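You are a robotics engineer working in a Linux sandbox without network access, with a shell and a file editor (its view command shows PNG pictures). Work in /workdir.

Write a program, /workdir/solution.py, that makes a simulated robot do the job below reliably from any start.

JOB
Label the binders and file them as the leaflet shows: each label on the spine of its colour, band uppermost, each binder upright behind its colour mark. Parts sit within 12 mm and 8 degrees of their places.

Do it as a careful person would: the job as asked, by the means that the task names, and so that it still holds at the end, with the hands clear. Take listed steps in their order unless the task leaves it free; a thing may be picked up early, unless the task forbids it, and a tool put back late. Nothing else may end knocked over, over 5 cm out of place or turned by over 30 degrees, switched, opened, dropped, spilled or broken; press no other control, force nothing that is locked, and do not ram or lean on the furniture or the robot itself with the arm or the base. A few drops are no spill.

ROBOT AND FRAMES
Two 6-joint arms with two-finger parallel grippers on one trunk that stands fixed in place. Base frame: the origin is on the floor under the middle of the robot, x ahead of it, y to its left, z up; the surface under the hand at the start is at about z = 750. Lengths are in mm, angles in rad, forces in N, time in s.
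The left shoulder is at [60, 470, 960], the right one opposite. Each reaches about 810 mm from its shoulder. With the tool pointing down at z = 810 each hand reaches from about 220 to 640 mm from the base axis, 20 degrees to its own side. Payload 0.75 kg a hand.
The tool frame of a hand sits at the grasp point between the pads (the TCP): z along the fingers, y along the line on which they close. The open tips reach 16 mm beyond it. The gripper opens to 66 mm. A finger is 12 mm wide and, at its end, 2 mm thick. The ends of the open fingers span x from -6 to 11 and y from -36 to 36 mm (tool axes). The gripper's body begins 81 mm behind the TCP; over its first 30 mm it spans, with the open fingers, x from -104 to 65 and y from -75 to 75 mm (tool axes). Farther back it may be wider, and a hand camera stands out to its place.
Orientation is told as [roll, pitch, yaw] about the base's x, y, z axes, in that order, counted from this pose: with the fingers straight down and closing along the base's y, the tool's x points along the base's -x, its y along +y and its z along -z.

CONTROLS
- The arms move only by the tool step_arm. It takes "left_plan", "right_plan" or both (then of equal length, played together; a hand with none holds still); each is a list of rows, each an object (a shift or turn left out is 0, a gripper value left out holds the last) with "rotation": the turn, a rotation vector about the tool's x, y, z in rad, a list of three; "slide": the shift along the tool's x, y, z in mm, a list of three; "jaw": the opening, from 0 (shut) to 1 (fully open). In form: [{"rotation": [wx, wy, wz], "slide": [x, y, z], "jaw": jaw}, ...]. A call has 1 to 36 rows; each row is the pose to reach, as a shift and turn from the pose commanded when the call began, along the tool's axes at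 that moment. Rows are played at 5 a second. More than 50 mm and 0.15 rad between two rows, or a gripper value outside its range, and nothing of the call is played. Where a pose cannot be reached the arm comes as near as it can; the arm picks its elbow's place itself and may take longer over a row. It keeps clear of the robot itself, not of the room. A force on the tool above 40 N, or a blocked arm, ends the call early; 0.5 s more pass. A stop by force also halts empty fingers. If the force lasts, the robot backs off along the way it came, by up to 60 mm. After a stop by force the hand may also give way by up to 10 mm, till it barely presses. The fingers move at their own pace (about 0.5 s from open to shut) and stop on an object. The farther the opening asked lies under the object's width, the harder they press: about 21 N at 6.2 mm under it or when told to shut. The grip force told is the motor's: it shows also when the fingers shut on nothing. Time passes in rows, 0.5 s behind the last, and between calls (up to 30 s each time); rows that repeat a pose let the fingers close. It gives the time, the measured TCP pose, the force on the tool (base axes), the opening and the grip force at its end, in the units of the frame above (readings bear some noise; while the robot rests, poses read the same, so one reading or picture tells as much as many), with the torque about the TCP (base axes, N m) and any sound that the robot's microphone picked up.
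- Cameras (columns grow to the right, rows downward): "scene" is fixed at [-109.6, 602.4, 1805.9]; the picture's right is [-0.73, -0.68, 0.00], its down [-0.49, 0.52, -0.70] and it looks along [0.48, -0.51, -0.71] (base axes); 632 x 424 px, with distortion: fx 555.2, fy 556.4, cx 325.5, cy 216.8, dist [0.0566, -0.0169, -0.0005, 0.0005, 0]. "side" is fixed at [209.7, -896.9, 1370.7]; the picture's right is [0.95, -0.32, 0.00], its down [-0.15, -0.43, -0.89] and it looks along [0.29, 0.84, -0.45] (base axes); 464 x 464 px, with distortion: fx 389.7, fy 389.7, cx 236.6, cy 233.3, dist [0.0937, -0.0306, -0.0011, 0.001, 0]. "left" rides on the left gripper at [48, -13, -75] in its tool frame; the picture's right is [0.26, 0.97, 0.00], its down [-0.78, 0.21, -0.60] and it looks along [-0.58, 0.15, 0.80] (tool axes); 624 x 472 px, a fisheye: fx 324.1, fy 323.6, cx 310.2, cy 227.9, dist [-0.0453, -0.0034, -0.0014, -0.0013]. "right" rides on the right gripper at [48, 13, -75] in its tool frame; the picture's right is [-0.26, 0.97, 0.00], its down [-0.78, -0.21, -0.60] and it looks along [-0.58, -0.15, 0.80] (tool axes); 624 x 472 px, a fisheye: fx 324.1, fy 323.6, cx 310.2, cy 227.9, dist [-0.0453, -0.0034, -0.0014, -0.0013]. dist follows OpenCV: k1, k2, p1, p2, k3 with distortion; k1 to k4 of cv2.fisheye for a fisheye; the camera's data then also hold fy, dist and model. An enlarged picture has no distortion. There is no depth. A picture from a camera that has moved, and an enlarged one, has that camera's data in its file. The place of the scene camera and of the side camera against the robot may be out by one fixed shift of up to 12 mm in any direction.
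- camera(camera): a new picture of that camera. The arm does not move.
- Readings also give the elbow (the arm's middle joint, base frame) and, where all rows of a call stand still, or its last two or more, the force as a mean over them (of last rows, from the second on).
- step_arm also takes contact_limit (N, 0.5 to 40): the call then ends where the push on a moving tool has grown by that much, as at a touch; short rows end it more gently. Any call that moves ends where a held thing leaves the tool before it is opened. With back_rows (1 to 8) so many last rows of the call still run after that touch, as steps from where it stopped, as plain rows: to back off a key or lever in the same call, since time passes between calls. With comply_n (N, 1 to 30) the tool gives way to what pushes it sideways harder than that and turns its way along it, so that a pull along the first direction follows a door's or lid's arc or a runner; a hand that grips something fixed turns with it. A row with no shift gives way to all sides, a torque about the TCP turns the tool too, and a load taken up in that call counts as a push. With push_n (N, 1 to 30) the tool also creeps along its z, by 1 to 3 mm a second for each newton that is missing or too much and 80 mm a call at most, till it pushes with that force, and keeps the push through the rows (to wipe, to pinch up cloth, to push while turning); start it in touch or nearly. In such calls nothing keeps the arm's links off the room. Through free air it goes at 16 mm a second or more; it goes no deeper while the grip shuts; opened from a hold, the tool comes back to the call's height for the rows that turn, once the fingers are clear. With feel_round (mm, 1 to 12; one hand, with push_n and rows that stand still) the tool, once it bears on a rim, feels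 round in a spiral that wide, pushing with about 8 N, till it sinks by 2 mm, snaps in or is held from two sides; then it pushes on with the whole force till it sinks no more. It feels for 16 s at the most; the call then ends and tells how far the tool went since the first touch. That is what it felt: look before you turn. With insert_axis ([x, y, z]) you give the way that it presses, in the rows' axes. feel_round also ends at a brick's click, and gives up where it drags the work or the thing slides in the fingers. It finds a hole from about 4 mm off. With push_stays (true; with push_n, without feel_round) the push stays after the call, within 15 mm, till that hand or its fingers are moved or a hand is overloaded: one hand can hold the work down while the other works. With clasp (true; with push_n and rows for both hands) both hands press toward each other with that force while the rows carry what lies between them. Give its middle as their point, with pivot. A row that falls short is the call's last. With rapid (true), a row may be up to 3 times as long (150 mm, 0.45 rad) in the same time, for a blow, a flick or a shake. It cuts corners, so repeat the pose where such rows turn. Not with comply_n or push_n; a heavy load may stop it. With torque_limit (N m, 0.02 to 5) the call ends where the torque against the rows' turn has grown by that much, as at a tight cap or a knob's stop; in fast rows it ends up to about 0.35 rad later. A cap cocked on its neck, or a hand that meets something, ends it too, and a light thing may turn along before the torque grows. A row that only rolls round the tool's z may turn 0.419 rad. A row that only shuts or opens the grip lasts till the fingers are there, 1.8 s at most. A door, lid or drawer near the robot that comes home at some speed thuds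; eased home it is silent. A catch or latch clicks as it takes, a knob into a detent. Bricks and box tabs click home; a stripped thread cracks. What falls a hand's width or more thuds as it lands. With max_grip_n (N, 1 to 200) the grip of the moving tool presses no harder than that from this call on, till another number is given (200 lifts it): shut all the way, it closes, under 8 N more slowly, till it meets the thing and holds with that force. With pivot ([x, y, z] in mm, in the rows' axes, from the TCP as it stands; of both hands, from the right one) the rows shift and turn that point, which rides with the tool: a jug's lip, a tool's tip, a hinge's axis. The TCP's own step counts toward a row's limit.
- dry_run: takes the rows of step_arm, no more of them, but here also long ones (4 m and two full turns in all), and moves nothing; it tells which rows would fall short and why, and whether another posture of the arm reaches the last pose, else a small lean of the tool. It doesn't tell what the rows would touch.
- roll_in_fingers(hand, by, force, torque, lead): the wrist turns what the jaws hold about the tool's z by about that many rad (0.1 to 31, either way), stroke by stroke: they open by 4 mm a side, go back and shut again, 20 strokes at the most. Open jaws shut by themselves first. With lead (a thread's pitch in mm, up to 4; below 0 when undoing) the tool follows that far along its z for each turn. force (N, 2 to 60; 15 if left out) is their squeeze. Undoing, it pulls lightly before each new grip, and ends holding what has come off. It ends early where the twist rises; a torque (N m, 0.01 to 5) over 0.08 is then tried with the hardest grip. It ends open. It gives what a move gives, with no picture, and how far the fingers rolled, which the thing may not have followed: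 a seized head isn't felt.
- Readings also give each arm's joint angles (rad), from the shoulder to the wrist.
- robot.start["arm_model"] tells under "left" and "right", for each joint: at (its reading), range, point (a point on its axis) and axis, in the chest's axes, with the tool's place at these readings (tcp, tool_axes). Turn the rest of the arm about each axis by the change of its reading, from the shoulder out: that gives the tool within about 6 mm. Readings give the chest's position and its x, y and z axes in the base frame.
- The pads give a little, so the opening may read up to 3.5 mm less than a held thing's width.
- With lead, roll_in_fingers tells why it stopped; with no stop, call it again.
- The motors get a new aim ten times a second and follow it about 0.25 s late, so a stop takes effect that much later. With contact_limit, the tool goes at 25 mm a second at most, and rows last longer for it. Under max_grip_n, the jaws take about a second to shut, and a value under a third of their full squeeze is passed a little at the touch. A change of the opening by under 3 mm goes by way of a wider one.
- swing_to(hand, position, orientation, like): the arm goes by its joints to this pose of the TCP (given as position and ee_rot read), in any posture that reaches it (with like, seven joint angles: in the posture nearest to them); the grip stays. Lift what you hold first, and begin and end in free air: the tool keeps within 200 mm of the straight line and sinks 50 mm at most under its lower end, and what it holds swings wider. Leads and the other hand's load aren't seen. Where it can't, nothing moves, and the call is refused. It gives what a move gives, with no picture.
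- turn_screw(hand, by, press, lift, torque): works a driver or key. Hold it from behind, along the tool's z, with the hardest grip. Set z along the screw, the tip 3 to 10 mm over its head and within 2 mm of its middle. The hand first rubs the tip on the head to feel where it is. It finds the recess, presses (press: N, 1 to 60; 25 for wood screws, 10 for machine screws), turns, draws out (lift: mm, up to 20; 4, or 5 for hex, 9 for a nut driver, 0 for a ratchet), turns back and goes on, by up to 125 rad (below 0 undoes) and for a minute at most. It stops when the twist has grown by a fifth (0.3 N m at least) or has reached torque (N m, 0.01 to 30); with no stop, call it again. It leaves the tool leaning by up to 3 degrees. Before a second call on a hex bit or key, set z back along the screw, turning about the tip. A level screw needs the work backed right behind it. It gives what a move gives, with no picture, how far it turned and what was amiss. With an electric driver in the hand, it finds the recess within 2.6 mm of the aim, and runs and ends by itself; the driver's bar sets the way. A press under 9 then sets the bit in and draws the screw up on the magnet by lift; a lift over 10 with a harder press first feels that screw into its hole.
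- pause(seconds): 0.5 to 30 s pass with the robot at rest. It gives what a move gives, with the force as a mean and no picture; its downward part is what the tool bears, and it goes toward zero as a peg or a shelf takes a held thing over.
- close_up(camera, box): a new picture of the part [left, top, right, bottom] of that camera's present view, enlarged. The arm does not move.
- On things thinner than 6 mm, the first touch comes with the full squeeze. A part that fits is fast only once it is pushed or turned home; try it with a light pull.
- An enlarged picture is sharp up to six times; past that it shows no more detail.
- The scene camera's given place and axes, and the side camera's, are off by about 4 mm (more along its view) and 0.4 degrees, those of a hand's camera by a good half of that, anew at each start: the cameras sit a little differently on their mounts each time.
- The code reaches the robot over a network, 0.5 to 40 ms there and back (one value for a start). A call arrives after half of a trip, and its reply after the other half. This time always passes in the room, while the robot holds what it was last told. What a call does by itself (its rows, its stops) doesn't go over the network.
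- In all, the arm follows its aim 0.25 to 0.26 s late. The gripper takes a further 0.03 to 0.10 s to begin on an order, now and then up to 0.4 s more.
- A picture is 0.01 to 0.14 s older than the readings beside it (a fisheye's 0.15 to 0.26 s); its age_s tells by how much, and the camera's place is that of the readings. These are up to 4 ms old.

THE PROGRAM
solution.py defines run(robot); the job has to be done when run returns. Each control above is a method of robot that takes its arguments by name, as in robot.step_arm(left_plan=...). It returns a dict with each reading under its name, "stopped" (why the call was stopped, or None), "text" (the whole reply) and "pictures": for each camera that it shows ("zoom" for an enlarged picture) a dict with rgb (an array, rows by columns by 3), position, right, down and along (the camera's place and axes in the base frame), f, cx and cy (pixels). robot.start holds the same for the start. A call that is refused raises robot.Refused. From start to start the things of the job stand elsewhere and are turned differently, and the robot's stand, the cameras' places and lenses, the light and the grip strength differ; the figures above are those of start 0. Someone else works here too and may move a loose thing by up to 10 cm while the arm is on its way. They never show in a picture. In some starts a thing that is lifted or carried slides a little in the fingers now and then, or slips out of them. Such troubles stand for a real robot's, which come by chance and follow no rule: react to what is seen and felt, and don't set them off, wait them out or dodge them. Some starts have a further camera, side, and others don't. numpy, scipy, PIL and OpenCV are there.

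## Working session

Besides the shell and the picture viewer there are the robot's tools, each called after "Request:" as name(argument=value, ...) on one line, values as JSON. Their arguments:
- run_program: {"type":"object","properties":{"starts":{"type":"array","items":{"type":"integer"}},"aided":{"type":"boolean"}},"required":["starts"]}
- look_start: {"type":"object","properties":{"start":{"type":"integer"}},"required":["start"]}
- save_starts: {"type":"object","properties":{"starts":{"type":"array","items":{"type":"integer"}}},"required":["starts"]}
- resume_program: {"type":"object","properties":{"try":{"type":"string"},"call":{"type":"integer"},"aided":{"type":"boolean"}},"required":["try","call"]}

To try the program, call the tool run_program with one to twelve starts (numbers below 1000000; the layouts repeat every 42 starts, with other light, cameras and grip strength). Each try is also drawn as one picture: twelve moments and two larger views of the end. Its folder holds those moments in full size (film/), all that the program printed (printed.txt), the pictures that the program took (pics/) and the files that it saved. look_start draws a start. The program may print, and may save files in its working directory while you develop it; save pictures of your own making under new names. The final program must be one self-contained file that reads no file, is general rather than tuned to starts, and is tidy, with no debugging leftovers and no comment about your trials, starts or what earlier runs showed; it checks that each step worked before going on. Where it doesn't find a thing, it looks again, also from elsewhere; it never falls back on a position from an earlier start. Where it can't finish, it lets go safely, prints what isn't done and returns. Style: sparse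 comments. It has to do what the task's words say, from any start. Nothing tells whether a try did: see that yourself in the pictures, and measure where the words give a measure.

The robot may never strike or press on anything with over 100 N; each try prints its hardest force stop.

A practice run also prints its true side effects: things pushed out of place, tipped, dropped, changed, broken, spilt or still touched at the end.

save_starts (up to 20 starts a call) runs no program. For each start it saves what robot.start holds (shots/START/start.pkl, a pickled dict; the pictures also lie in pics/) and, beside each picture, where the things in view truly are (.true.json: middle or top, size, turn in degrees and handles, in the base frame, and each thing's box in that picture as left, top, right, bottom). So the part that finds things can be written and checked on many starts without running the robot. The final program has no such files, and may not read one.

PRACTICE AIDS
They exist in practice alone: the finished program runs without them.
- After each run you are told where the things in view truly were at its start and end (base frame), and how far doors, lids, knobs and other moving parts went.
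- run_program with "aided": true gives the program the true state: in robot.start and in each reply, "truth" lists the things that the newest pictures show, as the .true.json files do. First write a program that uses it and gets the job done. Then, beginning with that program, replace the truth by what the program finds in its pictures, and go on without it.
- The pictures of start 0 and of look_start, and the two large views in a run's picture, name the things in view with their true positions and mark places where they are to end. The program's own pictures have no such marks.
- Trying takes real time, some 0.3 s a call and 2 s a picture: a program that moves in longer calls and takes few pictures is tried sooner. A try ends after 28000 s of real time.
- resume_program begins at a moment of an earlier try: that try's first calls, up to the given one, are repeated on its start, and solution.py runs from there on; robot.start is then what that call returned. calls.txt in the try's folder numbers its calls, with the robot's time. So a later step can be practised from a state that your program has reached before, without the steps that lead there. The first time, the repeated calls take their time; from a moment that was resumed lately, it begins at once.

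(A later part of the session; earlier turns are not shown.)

```bash
cd /workdir && ls && wc -l src/*.py && cat mk.sh && cat exp1.py && cat src/80_steps.py && cat src/90_dbg.py
```

```text
dev.py
exp1.py
exp2.py
exp_drop.py
exp_res.py
fit_err.py
fit_finger.py
fit_servo.py
last.sh
lg.sh
mk.sh
montage.py
pics
plan_dev.py
res.sh
runs
shots
solution.py
src
src_v25
src_v26
src_v30
src_v40
src_v42
src_v50
start0
survey.py
t_kin.py
t_plan.py
t_vis.py
v
   163 src/10_base.py
   254 src/20_arm.py
   207 src/30_vision.py
   233 src/40_things.py
    70 src/45_search.py
   298 src/50_plan.py
   460 src/60_scene.py
   248 src/70_job.py
   466 src/80_steps.py
    54 src/90_dbg.py
   121 src/kin0.py
    73 src/vis0.py
  2647 total
cd /workdir; cat src/[1-8][05]_*.py src/90_dbg.py ${1:-exp1.py} > solution.py; python3 -c "import solution" && wc -l solution.py
def run(robot):
    S=Job(Spy(robot))
    try:
        S.work(); print('filed',len(S.filed))
    except Exception as e:
        import traceback; DBG(traceback.format_exc()); print('FAILED',repr(e),[f.name for f in traceback.extract_tb(e.__traceback__)][1:])
        robot.pause(seconds=2)
    finally: dump()
# -------------------------------------------------------------------- steps

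class Job(Planner):

    def survey(self):
        for arm in self.arms.values():
            arm.anchor()
            self.calibrate(arm)
        self.find_block()
        self.align(self.right)
        self.find_holder()
        self.look_at_holder(avoid=[self.right.pose])
        self.near_side = 1 if apply(inv(self.holder), SHOULDER['right'])[0] > 0 else -1
        self.look_at_block(self.left)
        self.align(self.left)
        self.find_binders()

    def home_in(self, arm, goal, see, jaw=None, abreast=True, within=1.0):
        """Looks and corrects until the hand stands where goal() wants it; abreast puts the camera in the grip's plane."""
        aside = shift(y=-arm.mount[1, 3] * abreast)
        for _ in range(4):
            self.go(arm, goal() @ aside, jaw)
            if not see(arm.view(top=True)):
                return False
            far, angle = apart(arm.pose, goal() @ aside)
            DBG('  home', round(far, 1), round(np.degrees(angle), 1))
            if far < 12 and angle < 0.06:
                arm.settle(goal(), within)
                return True
        return False

    def shut(self, arm, low, high, back, name, force=200):
        """Closes the fingers; unless they meet something of the right width, it lets go again."""
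        wide = arm.opening
        if arm.jaw(0, max_grip_n=force) > high:
            arm.jaw(0, 5)
        if not low <= arm.opening <= high:
            show(arm, 'missed')
            arm.jaw(wide, 2)
            arm.slide(back, step=15)
            raise Lost(name)

    def drag_holder(self, target):
        arm = self.right
        room, _, G = self.drag_choice(target)
        DBG('drag', room, self.holder[:2, 3], target[:2, 3], np.degrees(yaw_of(inv(self.holder) @ target)).round())
        if room <= 0:
            raise Trouble('the holder cannot be moved')
        if not self.home_in(arm, lambda: backed(self.holder @ G, 55), self.holder_unmoved, 24, False, 2):
            raise Lost('holder')
        arm.creep(self.holder @ G)
        self.shut(arm, 1, 6, backed(arm.pose, 55), 'holder')
        try:
            arm.slide(target @ G, step=8)
        finally:
            show(arm, 'dragged', target @ G)
            self.holder = level(arm.pose @ inv(G), TABLE)
            self.seen_by.pop('holder')
            arm.release(24)
            arm.slide(backed(arm.pose, 55), step=15)
        if not self.look_at_holder():
            raise Lost('holder')
        tell('binder holder')

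    def holder_drawn_out(self):
        return self.home is not None and apart(self.holder, self.home)[0] > 35

    def return_holder(self, colours=()):
        """Puts the holder back near its place, if the slots of these colours can be reached there."""
        if self.holder_drawn_out():
            target = shift(*(self.holder - self.home)[:3, 3] * 20 / apart(self.holder, self.home)[0]) @ self.home
            needed = 0.15 if len(self.filed) >= 4 else 0.5
            if all(self.filing_choice(c, target)[0] > needed for c in colours) and self.drag_choice(target)[0] > 0:
                self.drag_holder(target)

    def place_holder(self, colours):
        """Draws the holder nearer for the slots that are out of reach, and puts it back once those are filled."""
        self.return_holder(colours[:2])
        if self.filing_choice(colours[0], self.holder)[0] <= (0.1 if len(self.filed) >= 4 else 0.3):
            room, _, target = self.pull_choice(colours[:3])
            if room > 0:
                home = self.holder if self.home is None else self.home
                self.drag_holder(target)
                self.home = home

    def grip_binder(self, arm, colour, G, approach, opening):
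        if not self.home_in(arm, lambda: approach(self.binders[colour] @ G), lambda view: self.see_standing(arm, view, colour),
                            opening, within=1.5):
            raise Lost(colour)
        binder = self.binders[colour]
        arm.creep(binder @ G, stage=32)
        show(arm, 'at binder', binder @ G)
        self.shut(arm, 18, 25, approach(binder @ G), colour)
        off = G @ inv(arm.pose) @ self.binders.pop(colour)
        arm.load, arm.colour = inv(G) @ pose(rot(1, rotvec(off)[1]), off[:3, 3] * (1, 0, 1)), colour

    def set_down(self, arm, place):
        self.go(arm, lifted(place, 35) @ inv(arm.load))
        arm.settle(lifted(place, 12) @ inv(arm.load), 1.5)
        arm.slide(lifted(place, -2) @ inv(arm.load), step=5)
        show(arm, 'down', place @ inv(arm.load))
        colour = arm.colour
        self.binders[colour], self.seen_by[colour] = place, arm
        arm.release(24, 44)
        arm.slide(backed(arm.pose, 60), step=20)
        if spine_up(place):
            seen = self.see_binder(arm, arm.view(), colour)
        else:
            seen = (self.look_at_upright if upright(place) else self.look_at_binder)(arm, colour)
        if not seen:
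            raise Lost(colour)
        tell(colour + ' spine label', colour + ' binder')

    def carry(self, arm, colour, G, approach, opening, way, place):
        """Takes a binder, leads it along a way that was planned from where it was thought to be, and stands it down."""
        planned = self.binders[colour]
        self.grip_binder(arm, colour, G, approach, opening)
        arm.slide(*(arm.pose @ arm.load @ inv(planned) @ way @ inv(arm.load)), step=20)
        self.set_down(arm, place)

    def bring(self, colour):
        """Carries a binder by its spine to where both hands can work on it."""
        room, _, station = self.station_choice(colour)
        DBG('station', room, station[:2, 3], np.degrees(yaw_of(station)).round())
        reach, _, arm, G, way = self.spine_choice(colour, station)
        if min(room + 0.4, reach + 0.4 * in_sorter(self.binders[colour])) < 0:
            return self.restand(colour)
        self.carry(arm, colour, G, lambda T: lifted(T, 45), 36, way, station)

    def take_label(self, colour):
        """Pinches a label by its edges; one that lies loose, with the fingertips pressed down beside it."""
        (arm, G), loose = self.label_choice(colour, self.binders[colour])[2:], colour in self.loose
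        name = colour + ' label' if loose else 'block'

        def grip(height):
            return lifted(self.label_source(colour) @ G, height)

        def see(view):
            return self.see_label(arm, view, colour) if loose else self.see_block(arm, view)

        if not self.home_in(arm, lambda: grip(30), see, 30, False, 2):
            raise Lost(name)
        arm.settle(grip(5 * loose), 0.8, step=10)
        if loose:
            arm.slide(grip(-4), step=3)
            arm.send([arm.aim] * 8, 0, max_grip_n=8)
        show(arm, 'at label', grip(0))
        self.shut(arm, 14, 20, grip(30), name, 8)
        arm.label, arm.colour = inv(arm.pose) @ self.label_source(colour), colour
        del (self.loose if loose else self.labels)[colour]
        arm.slide(lifted(arm.pose, 45), step=8)

    def lay_label(self, colour, arm):
        def goal(height):
            return lifted(self.binders[colour] @ shift(LABEL_ON_SPINE) @ inv(arm.label), height)

        if not self.home_in(arm, lambda: goal(35), lambda view: self.see_binder(arm, view, colour), within=2):
            raise Lost(colour)
        height = 7 + (arm.pose @ arm.label)[2, 3] - (arm.pose @ inv(TIP))[2, 3]
        arm.settle(goal(height), 1.5, 2, step=8)
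        show(arm, 'over spine', goal(height))
        arm.release(30)
        self.laid.add(colour)
        arm.slide(lifted(arm.pose, 40), step=15, jaw=50)

    def press_label(self, colour):
        arm, G = self.right, self.press_choice(colour, self.binders[colour])[2]

        def label():
            return self.binders[colour] @ shift(LABEL_ON_SPINE)

        self.go(arm, lifted(label() @ G, 60), jaw=50)
        view = arm.view()
        if not self.see_binder(arm, view, colour):
            raise Lost(colour)
        place = label() @ self.label_offset(arm, view, colour)
        arm.jaw(0, max_grip_n=200)
        for x in (0, -22, 22):
            spot = place @ shift(x) @ G
            arm.settle(lifted(spot, 8), 2)
            arm.slide(lifted(spot, -9), step=4)
            arm.send([arm.aim] * 3)
            show(arm, 'pressed', spot)
            arm.slide(lifted(spot, 8), step=10)
        arm.slide(lifted(place @ G, 60), step=20)
        arm.jaw(50)
        view = arm.view()
        if not self.see_binder(arm, view, colour):
            raise Lost(colour)
        self.label_offset(arm, view, colour)
        self.stuck.add(colour); tell(colour + ' spine label', colour + ' binder')

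    def stand_upright(self, colour):
        """Tips a binder up by its top, and stands it where it can be taken for filing."""
        G = self.tipping_choice(colour, self.binders[colour])[2]
        room, _, place = self.upright_choice(colour, G)
        DBG('stand', room, (place @ TOP_EDGE)[:3, 3], np.degrees(yaw_of(place @ TOP_EDGE)).round())
        self.carry(self.right, colour, G, lambda T: backed(T, 60), 40, tipped(self.binders[colour]), place)

    def restand(self, colour):
        """Brings a binder that has fallen, or stands wrongly or out of reach, one step nearer to being worked on."""
        binder = self.binders[colour]
        room, _, *plan = self.restand_choice(colour)
        DBG('restand', room, *([plan[0].side, plan[1][:3, 3], upper_rim(plan[-1]), apply(plan[-1], (0, 0, -84))] if room > 0 else []))
        if room > 0:
            arm, G, opening, way, place = plan
            self.carry(arm, colour, G, lambda T: backed(T, 60), opening, way, place)
        elif standing(binder) or self.over_holder(binder):
            self.lose(colour)
            raise Trouble(f'no hand can take the {colour} binder')
        elif squarely(binder) and self.raising_room(colour, binder) > 0.1:
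            self.raise_binder(colour)
        else:
            self.shove(colour)

    def shove(self, colour):
        room, _, *plan = self.stroke_choice(colour)
        if room <= 0:
            self.lose(colour)
            raise Trouble(f'the {colour} binder lies where no hand can move it')
        (arm, path, presses, expected), planned = plan, self.binders[colour]
        DBG('shove', room, arm.side, path[1][:3, 3], path[2][:3, 3], apply(expected, (0, 0, -84)), np.degrees(yaw_of(expected @ inv(planned))))
        if self.seen_by.get(colour) is not arm and not self.look_at_binder(arm, colour):
            raise Lost(colour)
        self.go(arm, path[0], 66)
        self.see_anyhow(arm, arm.view(), colour)
        change = shift(*((self.binders[colour] - planned) @ MIDDLE)[:3, 3] * (1, 1, 0))
        start, end = change @ path[1:3]
        arm.jaw(0, max_grip_n=200)
        arm.settle(lifted(start, 25), 2)
        self.lose(colour)
        try:
            arm.slide(start, step=6)
            if presses:
                arm.send([arm.aim] * 6, push_n=8)
            show(arm, 'touch', start)
            arm.slide(end, step=9, **({'push_n': 8} if presses else {}))
            show(arm, 'shoved', end)
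        finally:
            arm.slide(lifted(arm.pose, 70), step=20)
            arm.anchor()
        self.binders[colour] = change @ expected
        if not self.look_at_binder(arm, colour, tries=1):
            self.lose(colour)
        else:
            DBG('   turned', np.degrees(yaw_of(self.binders[colour] @ inv(planned)))); tell(colour + ' binder')

    def raise_binder(self, colour):
        """Lifts a flat binder between the fingertips of both hands until it hangs, and stands it on its fore edge."""
        ways = {arm: self.clasp_choice(colour, self.binders[colour], arm)[2] for arm in self.arms.values()}
        outward = {arm: way[0] * self.binders[colour][:3, 0] for arm, way in ways.items()}
        hands, touching, pressing = {}, {}, {}

        def play(*legs):
            """Each leg is a number of rows and what becomes of a hand's pose in them."""
            rows = {arm: [] for arm in hands}
            for count, change in legs:
                for arm in hands:
                    rows[arm] += list(np.linspace(hands[arm], change(arm), count + 1)[1:])
                    hands[arm] = rows[arm][-1]
            together(self.robot, rows)
            for arm in hands: show(arm, 'played', hands[arm])

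        try:
            for arm, way in ways.items():
                if not self.home_in(arm, lambda: lifted(clasping(self.binders[colour], *way, 18), 50),
                                    lambda view: self.see_anyhow(arm, view, colour), 66, False, 2):
                    raise Lost(colour)
                binder = self.binders[colour]
                hands[arm], arm.waiting = clasping(binder, *way, 18), True
                touching[arm], pressing[arm] = clasping(binder, *way, -4), clasping(binder, *way, -4, 9)
                arm.settle(lifted(hands[arm], 22), 2, 2, step=12)
                arm.settle(hands[arm], 1.5, step=8)
                show(arm, 'beside', hands[arm])
                if apart(arm.pose, hands[arm])[0] > 7:
                    raise Blocked(f'something is in the way of the {arm.side} hand')
            self.binders[colour] = level(binder @ MIDDLE, STAND_TOP)
            play((5, touching.get), (3, pressing.get))
            play((3, lambda arm: lifted(hands[arm], 12)), (18, lambda arm: hoisted(binder, pressing[arm], 168)), (8, hands.get))
            play((6, lambda arm: lifted(hands[arm], -25)))
            for _ in range(4):
                overhang = self.see_overhang(colour)
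                tell(colour + ' binder')
                if norm(overhang) < 6:
                    break
                play((6, lambda arm: shift(*-overhang - 2 * Z) @ hands[arm]))
            play((12, lambda arm: shift(*outward[arm] * 26) @ hands[arm]))
        finally:
            for arm in hands:
                arm.waiting = False
            for arm in hands:
                arm.slide(backed(arm.pose, 55), step=20)
        if not self.look_at_binder(self.right, colour):
            raise Lost(colour)

    def enter(self, way):
        """Takes the held binder into its slot, and lowers it behind the lip as far as it goes."""
        arm = self.right
        arm.creep(*way[1:-3])
        arm.settle(way[-4], 2, 2, step=12)
        show(arm, 'entering', way[-4])
        arm.creep(way[-3], stage=32, came=way[:-4])
        for goal in way[-2:]:
            arm.slide(goal, step=10)
            if apart(arm.pose, goal)[0] > 8:
                break
        show(arm, 'down', way[-1])

    def file(self, colour):
        arm = self.right
        room, _, G, entry = self.filing_choice(colour, self.holder)
        DBG('filing', room, G[2, 3] + 84, np.degrees(np.arcsin(-G[2, 2])).round(), entry)
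        if room <= 0:
            raise Trouble(f'the {colour} slot is out of reach')
        if self.top_room(colour, self.binders[colour], G) <= 0.1:
            return self.restand(colour)
        self.grip_binder(arm, colour, G, lambda T: backed(T, 60), 40)
        arm.slide(lifted(arm.pose, 40), step=15)

        def way():
            return [T @ inv(arm.load) for T in entry_poses(self.holder, self.marks[colour], entry)]

        for attempt in range(3):
            if not self.look_past_binder(lambda: way()[0]):
                raise Lost('holder')
            if self.home_in(arm, lambda: way()[0], self.glimpse_holder, abreast=False):
                tell(colour + ' binder', 'binder holder')
                try:
                    self.enter([shift(*self.holder[:3, 1] * (0, 4, -4)[attempt]) @ T for T in way()])
                    break
                except Blocked:
                    DBG('!! blocked entry')
        else:
            raise Lost('holder')
        self.filed.add(colour)
        arm.release(27)
        arm.slide(backed(arm.pose, 45), step=15)
        view = arm.view()
        self.glimpse_holder(view)
        if not (self.see_filed(view, colour) or self.look_at_holder(lambda view: self.see_holder(view) and self.see_filed(view, colour))):
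            self.binders[colour] = self.slot(colour)
            raise Lost(colour)
        tell(colour + ' binder', 'binder holder', colour + ' spine label')

    def put_label_back(self, arm):
        colour = arm.colour
        k = self.places_on_block[colour]

        def goal(height):
            return lifted(self.block @ label_place(k) @ inv(arm.label), height)

        self.home_in(arm, lambda: goal(35), lambda view: self.see_block(arm, view), abreast=False, within=2)
        arm.settle(goal(1), 1, step=8)
        arm.release(30)
        self.labels[colour] = k
        arm.slide(lifted(arm.pose, 40), step=15)

    def step(self, colour, later):
        """Does the next thing that this binder needs."""
        binder = self.binders.get(colour)
        holding = next((arm for arm in self.arms.values() if arm.label is not None), None)
        if self.left.load is not None or self.right.load is not None:
            self.let_go(self.left if self.right.load is None else self.right)
        elif holding and (binder is None or not spine_up(binder) or in_sorter(binder)):
            self.put_label_back(holding)
        elif holding:
            self.lay_label(colour, holding)
        elif binder is None:
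            self.find_binder(colour)
        elif colour in self.stuck and in_place(inv(self.slot(colour) @ TOP_EDGE) @ binder @ TOP_EDGE):
            self.filed.add(colour)
            del self.binders[colour]
        elif colour in self.stuck and upright(binder):
            self.place_holder([colour, *later])
            self.file(colour)
        elif not spine_up(binder):
            self.restand(colour)
        elif in_sorter(binder) or self.badly_placed(colour):
            self.place_holder([colour, *later])
            self.bring(colour)
        elif colour in self.labels or colour in self.loose:
            self.take_label(colour)
        elif colour not in self.laid:
            self.find_label(colour)
        elif colour not in self.stuck:
            self.press_label(colour)
        else:
            self.stand_upright(colour)

    def let_go(self, arm):
        """Stands a held binder on the table."""
        arm.view(top=True)
        for place in islice(self.free_places(arm), 0, 30, 10):
            try:
                return self.set_down(arm, place)
            except Trouble:
                if arm.load is None:
                    raise
        colour, height = arm.colour, apply(arm.pose @ arm.load, BINDER_CORNERS)[:, 2].min() - TABLE
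        with suppress(Blocked):
            arm.slide(lifted(arm.pose, -height), step=5, contact_limit=8)
        self.last_seen[colour] = arm.pose @ arm.load
        arm.release(24, 44)
        arm.slide(backed(arm.pose, 60), step=20)

    def draw_back(self, arm):
        """Opens a hand that has lost its load, and lifts it off."""
        arm.jaw(30, 2)
        ways = [shift(-back, 0, up) @ arm.pose for up in (110, 70, 30) for back in (0, 40)]
        arm.slide(next((T for T in ways if slack(arm.ik(T)) > 0), arm.pose), step=20)
        arm.anchor()

    def recover(self, trouble):
        if isinstance(trouble, Slip):
            self.last_seen[trouble.colour if trouble.thing == 'binder' else trouble.colour + ' label'] = trouble.place
            self.draw_back(trouble.arm)
        elif isinstance(trouble, Lost) and trouble.name in self.binders:
            self.lose(trouble.name)
        elif isinstance(trouble, Lost) and trouble.name.endswith('label'):
            self.last_seen[trouble.name] = self.loose.pop(trouble.name.split()[0])
        for arm in self.arms.values():
            if arm.load is not None:
                self.let_go(arm)
        if isinstance(trouble, Lost) and trouble.name == 'holder':
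            self.look_at_holder() or self.find_holder()
        elif isinstance(trouble, Lost) and trouble.name == 'block':
            self.look_at_block(self.right)

    def attempt(self, action, *arguments):
        """Whether an action went through; if not, it puts things in order for another try."""
        try:
            action(*arguments)
            return True
        except Trouble as trouble:
            note(self, trouble)
            if action != self.recover or isinstance(trouble, (Slip, Lost)):
                self.attempt(self.recover, trouble)
            return False

    def finish(self, colour, later):
        troubles = 0
        for _ in range(40):
            if colour in self.filed or troubles > 4:
                break
            troubles += not self.attempt(self.step, colour, later)
        for arm in self.arms.values():
            if arm.label is not None:
                self.attempt(self.put_label_back, arm)

    def work(self):
        if not (self.attempt(self.survey) or self.attempt(self.survey)):
            return
        self.label_and_file()

    def label_and_file(self):
        order = sorted(LEAFLET_MARKS, key=lambda colour: self.marks[colour] * self.near_side)
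        for _ in range(2):
            for colour in order:
                DBG('=====', colour)
                self.finish(colour, [c for c in order if c != colour and c not in self.filed])
            self.attempt(self.return_holder)
            if len(self.filed) == len(order):
                break
        for arm in self.arms.values():
            self.attempt(self.rest, arm)

import pickle, time
np.set_printoptions(precision=1, suppress=True, linewidth=170)
def truth(r): return {t['name']:t for t in r.get('truth',[])}
def show(A,tag='',goal=None):
    r,h=A.reply,A.side
    extra=[l for l in r['text'].split('\n') if not l.startswith(('t:','left_','right_','chest','left joints','right joints','stopped'))]
    e='' if goal is None else f"e {A.pose[:3,3]-goal[:3,3]} {np.degrees(apart(A.pose,goal)[1]):.1f}"
    DBG(tag,h[0],r['t'],A.pose[:3,3],e,'F',A.force,'o',A.opening,r[h+'_finger_force'],(r['stopped'] or '')[:90],extra or '')
OUT=open('dbg.txt','w') if __name__!='__main__' and 'workdir' not in __import__('os').getcwd()[-8:] else None; LOG=[]; TRUE={}; VERBOSE=True
def DBG(*a,view=None,fit=None,arm=None,name=None):
    extra=''
    if view is not None:
        LOG.append(dict(tag=a,pic={k:v for k,v in view.lens.items() if k!='rgb'},n=getattr(view,'n',None),side=arm.side,q=arm.q,error=arm.error.copy(),doubt=arm.doubt.copy(),opening=arm.opening,mount=arm.mount,load=arm.load,place=fit.place,x=fit.x,edges=fit.edges.astype('f4'),shown=fit.shown,agree=fit.agree,true=dict(TRUE),name=name))
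        t=TRUE.get(name)
        if t: extra=f"| err {fit.place[:2,3]-t['centre'][:2]} {np.degrees(wrap(yaw_of(fit.place)-np.radians(t['yaw']+(0 if 'holder' in name else 90)))):.1f}"
        extra+=f" #{view.n}"
    print(*a,extra,file=OUT,flush=True)
class Spy:
    def __init__(s,robot): s.r=robot; s.start=robot.start; s.Refused=robot.Refused; s.n=0; s.drop=None; TRUE.update(truth(robot.start))
    def __getattr__(s,k):
        def call(**kw):
            s.n+=1
            if k=='step_arm' and s.drop and s.drop(kw):
                side=[p for p in kw if p.endswith('_plan')][0]; rows=kw[side]; cut=int(s.at*(len(rows)-1)); s.drop=None
                rows=[dict(r) for r in rows[:cut+2]]
                for r in rows[cut:]: r['jaw']=0.55
                s.r.step_arm(**{side:rows}); s.n+=1
                r=s.r.step_arm(**{side:[{'jaw':0}]*3}); r['stopped']='the held thing left the tool'; DBG('DROPPED',s.n); return r
            r=getattr(s.r,k)(**kw)
            if k=='camera':
                TRUE.update(truth(r))
                for p in r['pictures'].values(): p['n']=s.n
            return r
        return call
View.n=property(lambda v:v.lens.get('n'))
def tell(*names):
    DBG('   true',*[(n,TRUE[n]['centre'],TRUE[n]['yaw'],TRUE[n]['tilt']) for n in names if n in TRUE])
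NOTES=[]
def dump():
    pickle.dump(LOG,open('log.pkl','wb'))
    if NOTES: print('!',len(NOTES),'; '.join(NOTES[:7]))
def snapshot(S,name):
    import copy
    st={k:v for k,v in S.__dict__.items() if k not in('robot','arms','left','right','seen_by') and not callable(v)}
    st['arms']={k:{a:b for a,b in A.__dict__.items() if a not in('robot','reply')} for k,A in S.arms.items()}
    st['seen_by']={k:A.side for k,A in S.seen_by.items()}; st['n']=S.robot.n
    pickle.dump(st,open(name,'wb'))
def note(S,e):
    import traceback
    where='>'.join(f.name for f in traceback.extract_tb(e.__traceback__)[1:])
    DBG('!!!!!',e,where,'call',S.robot.n); NOTES.append(f'{S.robot.n} {str(e)[4:40]}')
    for A in S.arms.values(): show(A,'   at')
    S.trouble=(type(e).__name__,{k:(v.side if k=='arm' else v) for k,v in e.__dict__.items()})
    snapshot(S,f'state{S.robot.n}.pkl'); del S.trouble
```

```bash
cd /workdir && cat src/10_base.py src/20_arm.py
```

```text
"""Labels six binders and files them in the holder, behind their colour marks."""
from contextlib import suppress
from itertools import islice, product

import cv2
import numpy as np
from scipy.ndimage import map_coordinates
from scipy.optimize import linear_sum_assignment
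from scipy.sparse.csgraph import dijkstra
from scipy.spatial.transform import Rotation

inv, norm = np.linalg.inv, np.linalg.norm
X, Y, Z = np.eye(3)
TABLE = 750.0


class Trouble(Exception):
    """A step did not work out."""


class NoWay(Trouble):
    pass


class Blocked(Trouble):
    pass


class Lost(Trouble):
    def __init__(self, name):
        super().__init__(f'the {name + " binder" * (name in LEAFLET_MARKS)} is not where it was')
        self.name = name


class Slip(Trouble):
    def __init__(self, arm, thing, place):
        super().__init__(f'the {arm.colour} {thing} slipped out of the fingers')
        self.arm, self.colour, self.thing, self.place = arm, arm.colour, thing, place


# ---------------------------------------------------------------- geometry

def pose(R=None, p=(0, 0, 0)):
    T = np.eye(4)
    if R is not None:
        T[:3, :3] = R
    T[:3, 3] = p
    return T


def rot(axis, angle):
    angle = np.asarray(angle, float)
    i, j = (axis + 1) % 3, (axis + 2) % 3
    R = np.zeros(angle.shape + (3, 3))
    R[..., axis, axis] = 1
    R[..., i, i] = R[..., j, j] = np.cos(angle)
    R[..., j, i] = np.sin(angle)
    R[..., i, j] = -np.sin(angle)
    return R


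def rotvec(T):
    return Rotation.from_matrix(T[..., :3, :3]).as_rotvec()


def shift(x=0, y=0, z=0):
    return pose(p=(x, y, z))


def flat(x, y, z, yaw):
    return pose(rot(2, yaw), (x, y, z))


def yaw_of(T):
    return np.arctan2(T[1, 0], T[0, 0])


def wrap(angle):
    return (angle + np.pi) % (2 * np.pi) - np.pi


def apply(T, points):
    moved = np.asarray(points, float) @ np.swapaxes(T[..., :3, :3], -1, -2)
    return moved + (T[:3, 3] if T.ndim == 2 else T[..., None, :3, 3])


def apart(A, B):
    return norm(A[:3, 3] - B[:3, 3]), norm(rotvec(inv(A) @ B))


def line_of_poses(A, B, step=15, turn=0.06):
    far, angle = apart(A, B)
    n = int(max(1, np.ceil(far / step), np.ceil(angle / turn)))
    spin = rotvec(inv(A) @ B)
    return [pose(A[:3, :3] @ Rotation.from_rotvec(spin * t).as_matrix(), A[:3, 3] + t * (B[:3, 3] - A[:3, 3]))
            for t in np.arange(1, n + 1) / n]


DOWN = np.diag([-1.0, 1.0, -1.0])


def grasp(point, lean=0.0, flip=False):
    """Tool pose pointing down at a point, closing along y, its wrist leaning toward -x."""
    return pose(rot(1, -lean) @ rot(2, np.pi * flip) @ DOWN, point)


# -------------------------------------------------------------- kinematics

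SHOULDER = {'left': np.array([60.0, 470, 960]), 'right': np.array([60.0, -470, 960])}
UPPER_ARM, FOREARM, HAND = np.array([59.5, 0, 300]), 300.0, 199.7
LOWEST = np.array([-1.9, -1.815, 0.2, -3.054, 0.15, -3.054])
HIGHEST = np.array([1.9, 1.2217, 3.1067, 3.054, 2.199, 3.054])


def chain(side, q):
    q = np.asarray(q, float)
    base = rot(2, q[..., 0])
    upper = base @ rot(1, q[..., 1])
    fore = base @ rot(1, q[..., 1] + q[..., 2])
    elbow = SHOULDER[side] + upper @ UPPER_ARM
    wrist = elbow + FOREARM * fore[..., 2]
    T = np.zeros(q.shape[:-1] + (4, 4))
    T[..., :3, :3] = fore @ rot(2, q[..., 3]) @ rot(1, q[..., 4]) @ rot(2, q[..., 5])
    T[..., :3, 3] = wrist + HAND * T[..., :3, 2]
    T[..., 3, 3] = 1
    return elbow, wrist, T


def fk(side, q):
    return chain(side, q)[2]


def ik(side, T):
    """Joint angles with the wrist bent forward; out of reach, the elbow comes out below its range."""
    T = np.asarray(T, float)
    w = T[..., :3, 3] - HAND * T[..., :3, 2] - SHOULDER[side]
    length, offset = norm(UPPER_ARM), np.arctan2(UPPER_ARM[0], UPPER_ARM[2])
    c = ((w * w).sum(-1) - length ** 2 - FOREARM ** 2) / (2 * length * FOREARM)
    bend = np.arccos(np.clip(c, -1, 1)) - np.maximum(c - 1, 0)
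    pan = np.arctan2(w[..., 1], w[..., 0])
    lift = (np.arctan2(np.hypot(w[..., 0], w[..., 1]), w[..., 2]) - offset
            - np.arctan2(FOREARM * np.sin(bend), length + FOREARM * np.cos(bend)))
    M = np.swapaxes(rot(2, pan) @ rot(1, lift + bend + offset), -1, -2) @ T[..., :3, :3]
    return np.stack([pan, lift, bend + offset, np.arctan2(M[..., 1, 2], M[..., 0, 2]),
                     np.arccos(np.clip(M[..., 2, 2], -1, 1)), np.arctan2(M[..., 2, 1], -M[..., 2, 0])], -1)


def slack(q):
    """How far the joints stay from the ends of their ranges."""
    return np.minimum(q - LOWEST - [0, 0, 0.1, 0, 0, 0], HIGHEST - q).min(-1)


def sag(q):
    """How far each joint gives under the upper arm, the forearm and the hand."""
    base = rot(2, q[0])
    fore = base @ rot(1, q[1] + q[2])
    rolled = fore @ rot(2, q[3])
    tool = rolled @ rot(1, q[4]) @ rot(2, q[5])
    axes = np.array([Z, base[:, 1], base[:, 1], fore[:, 2], rolled[:, 1], tool[:, 2]])
    links = np.array([base @ rot(1, q[1]) @ UPPER_ARM / 306, fore[:, 2], tool[:, 2], tool[:, 0]])
    return (SAG * (axes @ np.cross(links, -Z).T)).sum(1)


# --------------------------------------------------------------------- arms

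SAG = np.array([[0, 0, 0, 0], [21, 9, 4, 0], [0, 10.5, 3, 0], [0, 0, 9, 0], [0, 0, 6, -1.5], [0, 0, 0, -1.5]]) / 1000
FRICTION = np.array([4.3, 9.5, 7.5, 2.8, 2.0, 4.5]) / 1000
# The hand's error against the readings: an offset of each joint, and a shift of the TCP.
DRIFT = np.array([0.002, 0.002, 0.003, 0.005, 0.006, 0.005, 1.8, 1.8, 1.6])


def first_doubt():
    """The joints' offsets are large, but leave the TCP near its reading while the tool points down."""
    q = ik('left', grasp(SHOULDER['left'] + (430, 0, -60)))
    levers = (fk('left', q + 1e-4 * np.eye(6)) - fk('left', q))[:, :3, 3] / 1e-4
    doubt = np.diag(np.r_[np.zeros(6), 4, 4, 4, np.ones(6)])
    doubt[:6, :6] = inv(np.diag(np.array([0.022, 0.015, 0.02, 0.06, 0.025, 0.045]) ** -2) + levers @ levers.T / 3.5 ** 2)
    return doubt


def step_arm(robot, **arguments):
    try:
        return robot.step_arm(**arguments)
    except robot.Refused as refusal:
        raise Trouble(f'a move was refused: {refusal}') from None


class Arm:
    """One soft arm: q are the motors' angles, poses are the hand's true ones as far as they are known."""

    def __init__(self, robot, side):
        self.robot, self.side = robot, side
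        self.error, self.doubt = np.zeros(9), first_doubt()
        self.bias = np.zeros(6)
        self.mount = MOUNT[side]
        self.load = self.label = self.colour = None
        self.waiting = False
        self.take(robot.start)
        self.aim = self.holding()

    def take(self, reply):
        name = self.side
        R = Rotation.from_euler('xyz', reply[name + '_ee_rot']).as_matrix() @ DOWN
        self.q = ik(name, pose(R, reply[name + '_position']))
        self.opening = reply[name + '_opening']
        self.force = np.array(reply.get(name + '_mean force', reply[name + '_wrist_force']))
        self.reply = reply

    def fk(self, q, more=0):
        error = self.error + more
        return shift(*error[6:]) @ fk(self.side, q + error[:6])

    def ik(self, T):
        return ik(self.side, shift(*-self.error[6:]) @ T) - self.error[:6]

    @property
    def pose(self):
        return self.fk(self.q)

    @property
    def camera(self):
        return self.pose @ self.mount

    @property
    def widest(self):
        return None if self.colour else 66

    def holding(self):
        """The commanded pose that just holds the arm where it is."""
        return fk(self.side, self.q - sag(self.q) - self.bias / 2)

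    def anchor(self):
        """Makes the commanded pose known; for free air only."""
        self.bias[:] = 0
        self.aim = self.holding()
        angles = Rotation.from_matrix(self.aim[:3, :3] @ DOWN).as_euler('xyz')
        try:
            self.take(self.robot.swing_to(hand=self.side, position=self.aim[:3, 3].tolist(),
                                          orientation=angles.tolist(), like=list(self.reply[self.side + '_joint angles'])))
        except self.robot.Refused:
            pass

    def plan(self, aims, jaw=None):
        return [{'rotation': rotvec(D).tolist(), 'slide': D[:3, 3].tolist(), **({} if jaw is None else {'jaw': jaw / 66})}
                for D in inv(self.aim) @ np.array(aims)]

    def heed(self, reply, aim):
        self.take(reply)
        self.aim = fk(self.side, self.q) if reply['stopped'] else aim
        self.check_hold()

    def send(self, aims, jaw=None, **options):
        """Plays commanded poses."""
        for first in range(0, len(aims), 36):
            part = aims[first:first + 36]
            self.heed(step_arm(self.robot, **{self.side + '_plan': self.plan(part, jaw)}, **options), part[-1])
            if self.reply['stopped']:
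                raise Blocked(f'the {self.side} arm was stopped')

    def check_hold(self):
        if self.colour and (self.opening < 12 or 'left the tool' in (self.reply['stopped'] or '')):
            thing, held = ('label', self.label) if self.load is None else ('binder', self.load)
            slip = Slip(self, thing, self.pose @ held)
            self.load = self.label = self.colour = None
            raise slip

    def orders(self, path):
        """Motor angles that lead through the given joint angles, allowing for sag and friction."""
        orders, last, pull = [], self.q, 0
        for q in path:
            pull = np.tanh((q - last) / 0.002 + pull)
            orders.append(np.clip(q - sag(q) - self.bias + FRICTION * pull, LOWEST + 0.04, HIGHEST - 0.04))
            last = q
        change = min(1, 0.05 + np.abs(last - self.q).max())
        fade = np.r_[np.ones(6), np.full(3, 1 - 0.25 * change), np.ones(6)]
        self.error = self.error * fade[:9]
        self.doubt = self.doubt * np.outer(fade, fade) + np.diag(np.r_[DRIFT ** 2, np.zeros(6)]) * change
        return np.array(orders)

    def follow(self, path, step=40, turn=0.13, jaw=None, **options):
        self.send(self.rows(np.vstack([ik(self.side, self.aim), self.orders(path)]), step, turn), jaw, **options)

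    def rows(self, orders, step, turn):
        fine = np.vstack([orders[:1]] + [np.linspace(a, b, int(np.abs(b - a).max() / 0.004) + 2)[1:]
                                         for a, b in zip(orders, orders[1:])])
        T = fk(self.side, fine)
        along = np.cumsum(np.maximum.reduce([norm(np.diff(T[:, :3, 3], axis=0), axis=1) / step,
                                             norm(rotvec(inv(T[:-1]) @ T[1:]), axis=1) / turn,
                                             np.abs(np.diff(fine, axis=0)).max(1) / 0.2]))
        marks = np.linspace(0, along[-1], int(along[-1]) + 2)[1:]
        return list(T[1 + np.minimum(np.searchsorted(along, marks), len(along) - 1)])

    def slide(self, *poses, **options):
        """Moves the tool in straight lines."""
        way = [self.pose]
        for T in poses:
            way += line_of_poses(way[-1], T)
        path = self.ik(way[1:])
        if slack(path).min() < -0.08 or np.abs(np.diff(np.vstack([self.q, path]), axis=0)).max() > 0.8:
            raise Trouble(f'the {self.side} arm does not reach there')
        self.follow(path, **options)

    def creep(self, *poses, stage=24, lag=8, came=()):
        """Moves in short stages; when something holds the hand back, it returns the way it came."""
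        way = [*came, self.pose]
        try:
            for T in poses:
                for goal in line_of_poses(way[-1], T, stage, 0.2):
                    self.slide(goal, step=12)
                    if apart(self.pose, goal)[0] > lag:
                        show(self, 'held back', goal)
                        raise Blocked(f'something is in the way of the {self.side} hand')
                    way.append(goal)
        except Trouble:
            self.slide(*way[::-1], step=15)
            raise

    def settle(self, goal, within=1.0, tries=3, **options):
        """Moves to a pose nearby and works off what is left."""
        for _ in range(tries):
            far, angle = apart(self.pose, goal)
            if far < within and angle < within * 0.012:
                break
            self.slide(goal, **options)
            self.bias += 0.6 * np.clip(self.q - self.ik(goal), -0.02, 0.02)

    def jaw(self, opening, rows=1, **options):
        """Moves the fingers while the motors just hold the arm where it is."""
        self.send(line_of_poses(self.aim, self.holding(), 40, 0.12) + [self.holding()] * (rows - 1), opening, **options)
        return self.opening

    def release(self, *openings):
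        self.load = self.label = self.colour = None
        for opening in openings:
            self.jaw(opening, 2)

    def picture(self):
        self.take(self.robot.pause(seconds=0.5))
        self.check_hold()
        return View(self.robot.camera(camera=self.side)['pictures'][self.side])

    def view(self, top=False):
        view = self.picture()
        view.cover_fingers(self.mount, self.opening)
        if self.label is not None:
            self.see_held_label(view)
        elif top and self.load is not None:
            self.see_held_top(view)
        return self.cover_held(view)

    def blank_view(self, opening):
        """What the hand and its load would leave free of a picture."""
        view = View(self.robot.start['pictures'][self.side])
        view.cover_fingers(self.mount, opening)
        return self.cover_held(view)

    def cover_held(self, view):
        for held, corners in ((self.load, BINDER_CORNERS), (self.label, LABEL_CORNERS)):
            if held is not None:
                view.cover(apply(inv(self.mount) @ held, corners))
        return view

    def see_held_label(self, view):
        fits = [(view.fit(field_edges(self.colour, 2), lambda x: inv(self.mount) @ self.label @ guess @ nudged(x),
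                          np.diag(np.square([4, 1.5, 4, 0.04, 0.15, 0.05])), (24, 12, 6, 3)), guess)
                for guess in (np.eye(4), shift(z=-5), shift(7), shift(-7), pose(rot(1, 0.2)), pose(rot(1, -0.2)))]
        fit, guess = max(fits, key=lambda pair: pair[0].count * pair[0].share + 4 * (pair is fits[0]))
        change = guess @ nudged(fit.x)
        DBG('held label', fit.count, round(fit.share, 2), change[:3, 3], np.degrees(rotvec(change)), f'#{view.n}')
        if fit.count >= 25 and fit.share > 0.6:
            self.label = self.label @ change

    def see_held_top(self, view):
        top = inv(self.mount) @ self.load @ TOP_EDGE
        edges = top_edges(self.colour, inv(top)[:3, 3], True)
        fits = [(view.fit(edges, lambda x: top @ guess @ nudged(x), np.diag(np.square([1.5, 1, 4, 0.003, 0.04, 0.006])), (12, 6, 3)), guess)
                for guess in (np.eye(4), shift(z=-9), pose(rot(1, 0.1)), pose(rot(1, -0.1)))]
        fit, guess = max(fits, key=lambda pair: pair[0].share + 0.06 * (pair is fits[0]))
        change = guess @ nudged(fit.x)
        DBG('held top', fit.count, round(fit.share, 2), change[:3, 3], np.degrees(rotvec(change)), f'#{view.n}')
        if fit.count >= 30 and fit.share > 0.6:
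            self.load = self.load @ TOP_EDGE @ shift(change[0, 3], 0, change[2, 3]) @ pose(rot(1, rotvec(change)[1])) @ UPRIGHT

    def locate(self, view, guesses, model, freedom=None, reaches=(14, 8, 4, 3)):
        """Fits a thing's place and the arm's error to a picture; with no freedom given, it is the thing seen last."""
        spread, best = self.doubt + np.diag(np.r_[np.zeros(9), 0.3, 0.3, np.zeros(4)]), None
        if freedom is not None:
            spread[:9, 9:], spread[9:] = 0, np.c_[np.zeros((6, 9)), np.diag(np.square(freedom))]
        for T in guesses:
            eye = self.camera[:3, 3]
            seen, boxes = model(T, apply(inv(T), eye))
            seen = seen[~hidden(eye, apply(T, seen[:, :3]), boxes)]
            if len(seen) < 12:
                continue
            fit = view.fit(seen, lambda x: inv(self.fk(self.q, x[:9]) @ self.mount) @ T @ nudged(x[9:]), spread, reaches)
            fit.place, fit.edges = T @ nudged(fit.x[9:]), seen
            fit.strain = fit.x[:9] @ inv(self.doubt[:9, :9]) @ fit.x[:9]
            fit.merit = fit.count * fit.share - fit.strain / 2 - 0.4 * min(20, apart(T, guesses[0])[0])
            if best is None or fit.merit > best.merit:
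                best = fit
        return best

    def believe(self, fit):
        self.error, self.doubt = self.error + fit.x[:9], fit.spread + np.diag(np.r_[DRIFT ** 2, np.zeros(6)]) * 0.02
        return fit.place


def together(robot, ways):
    """Moves both hands at once, each through its own poses."""
    aims = {arm: fk(arm.side, arm.orders(arm.ik(way))) for arm, way in ways.items()}
    reply = step_arm(robot, **{arm.side + '_plan': arm.plan(poses) for arm, poses in aims.items()})
    for arm, poses in aims.items():
        arm.heed(reply, poses[-1])
    if reply['stopped']:
        raise Blocked('the arms were stopped')
```

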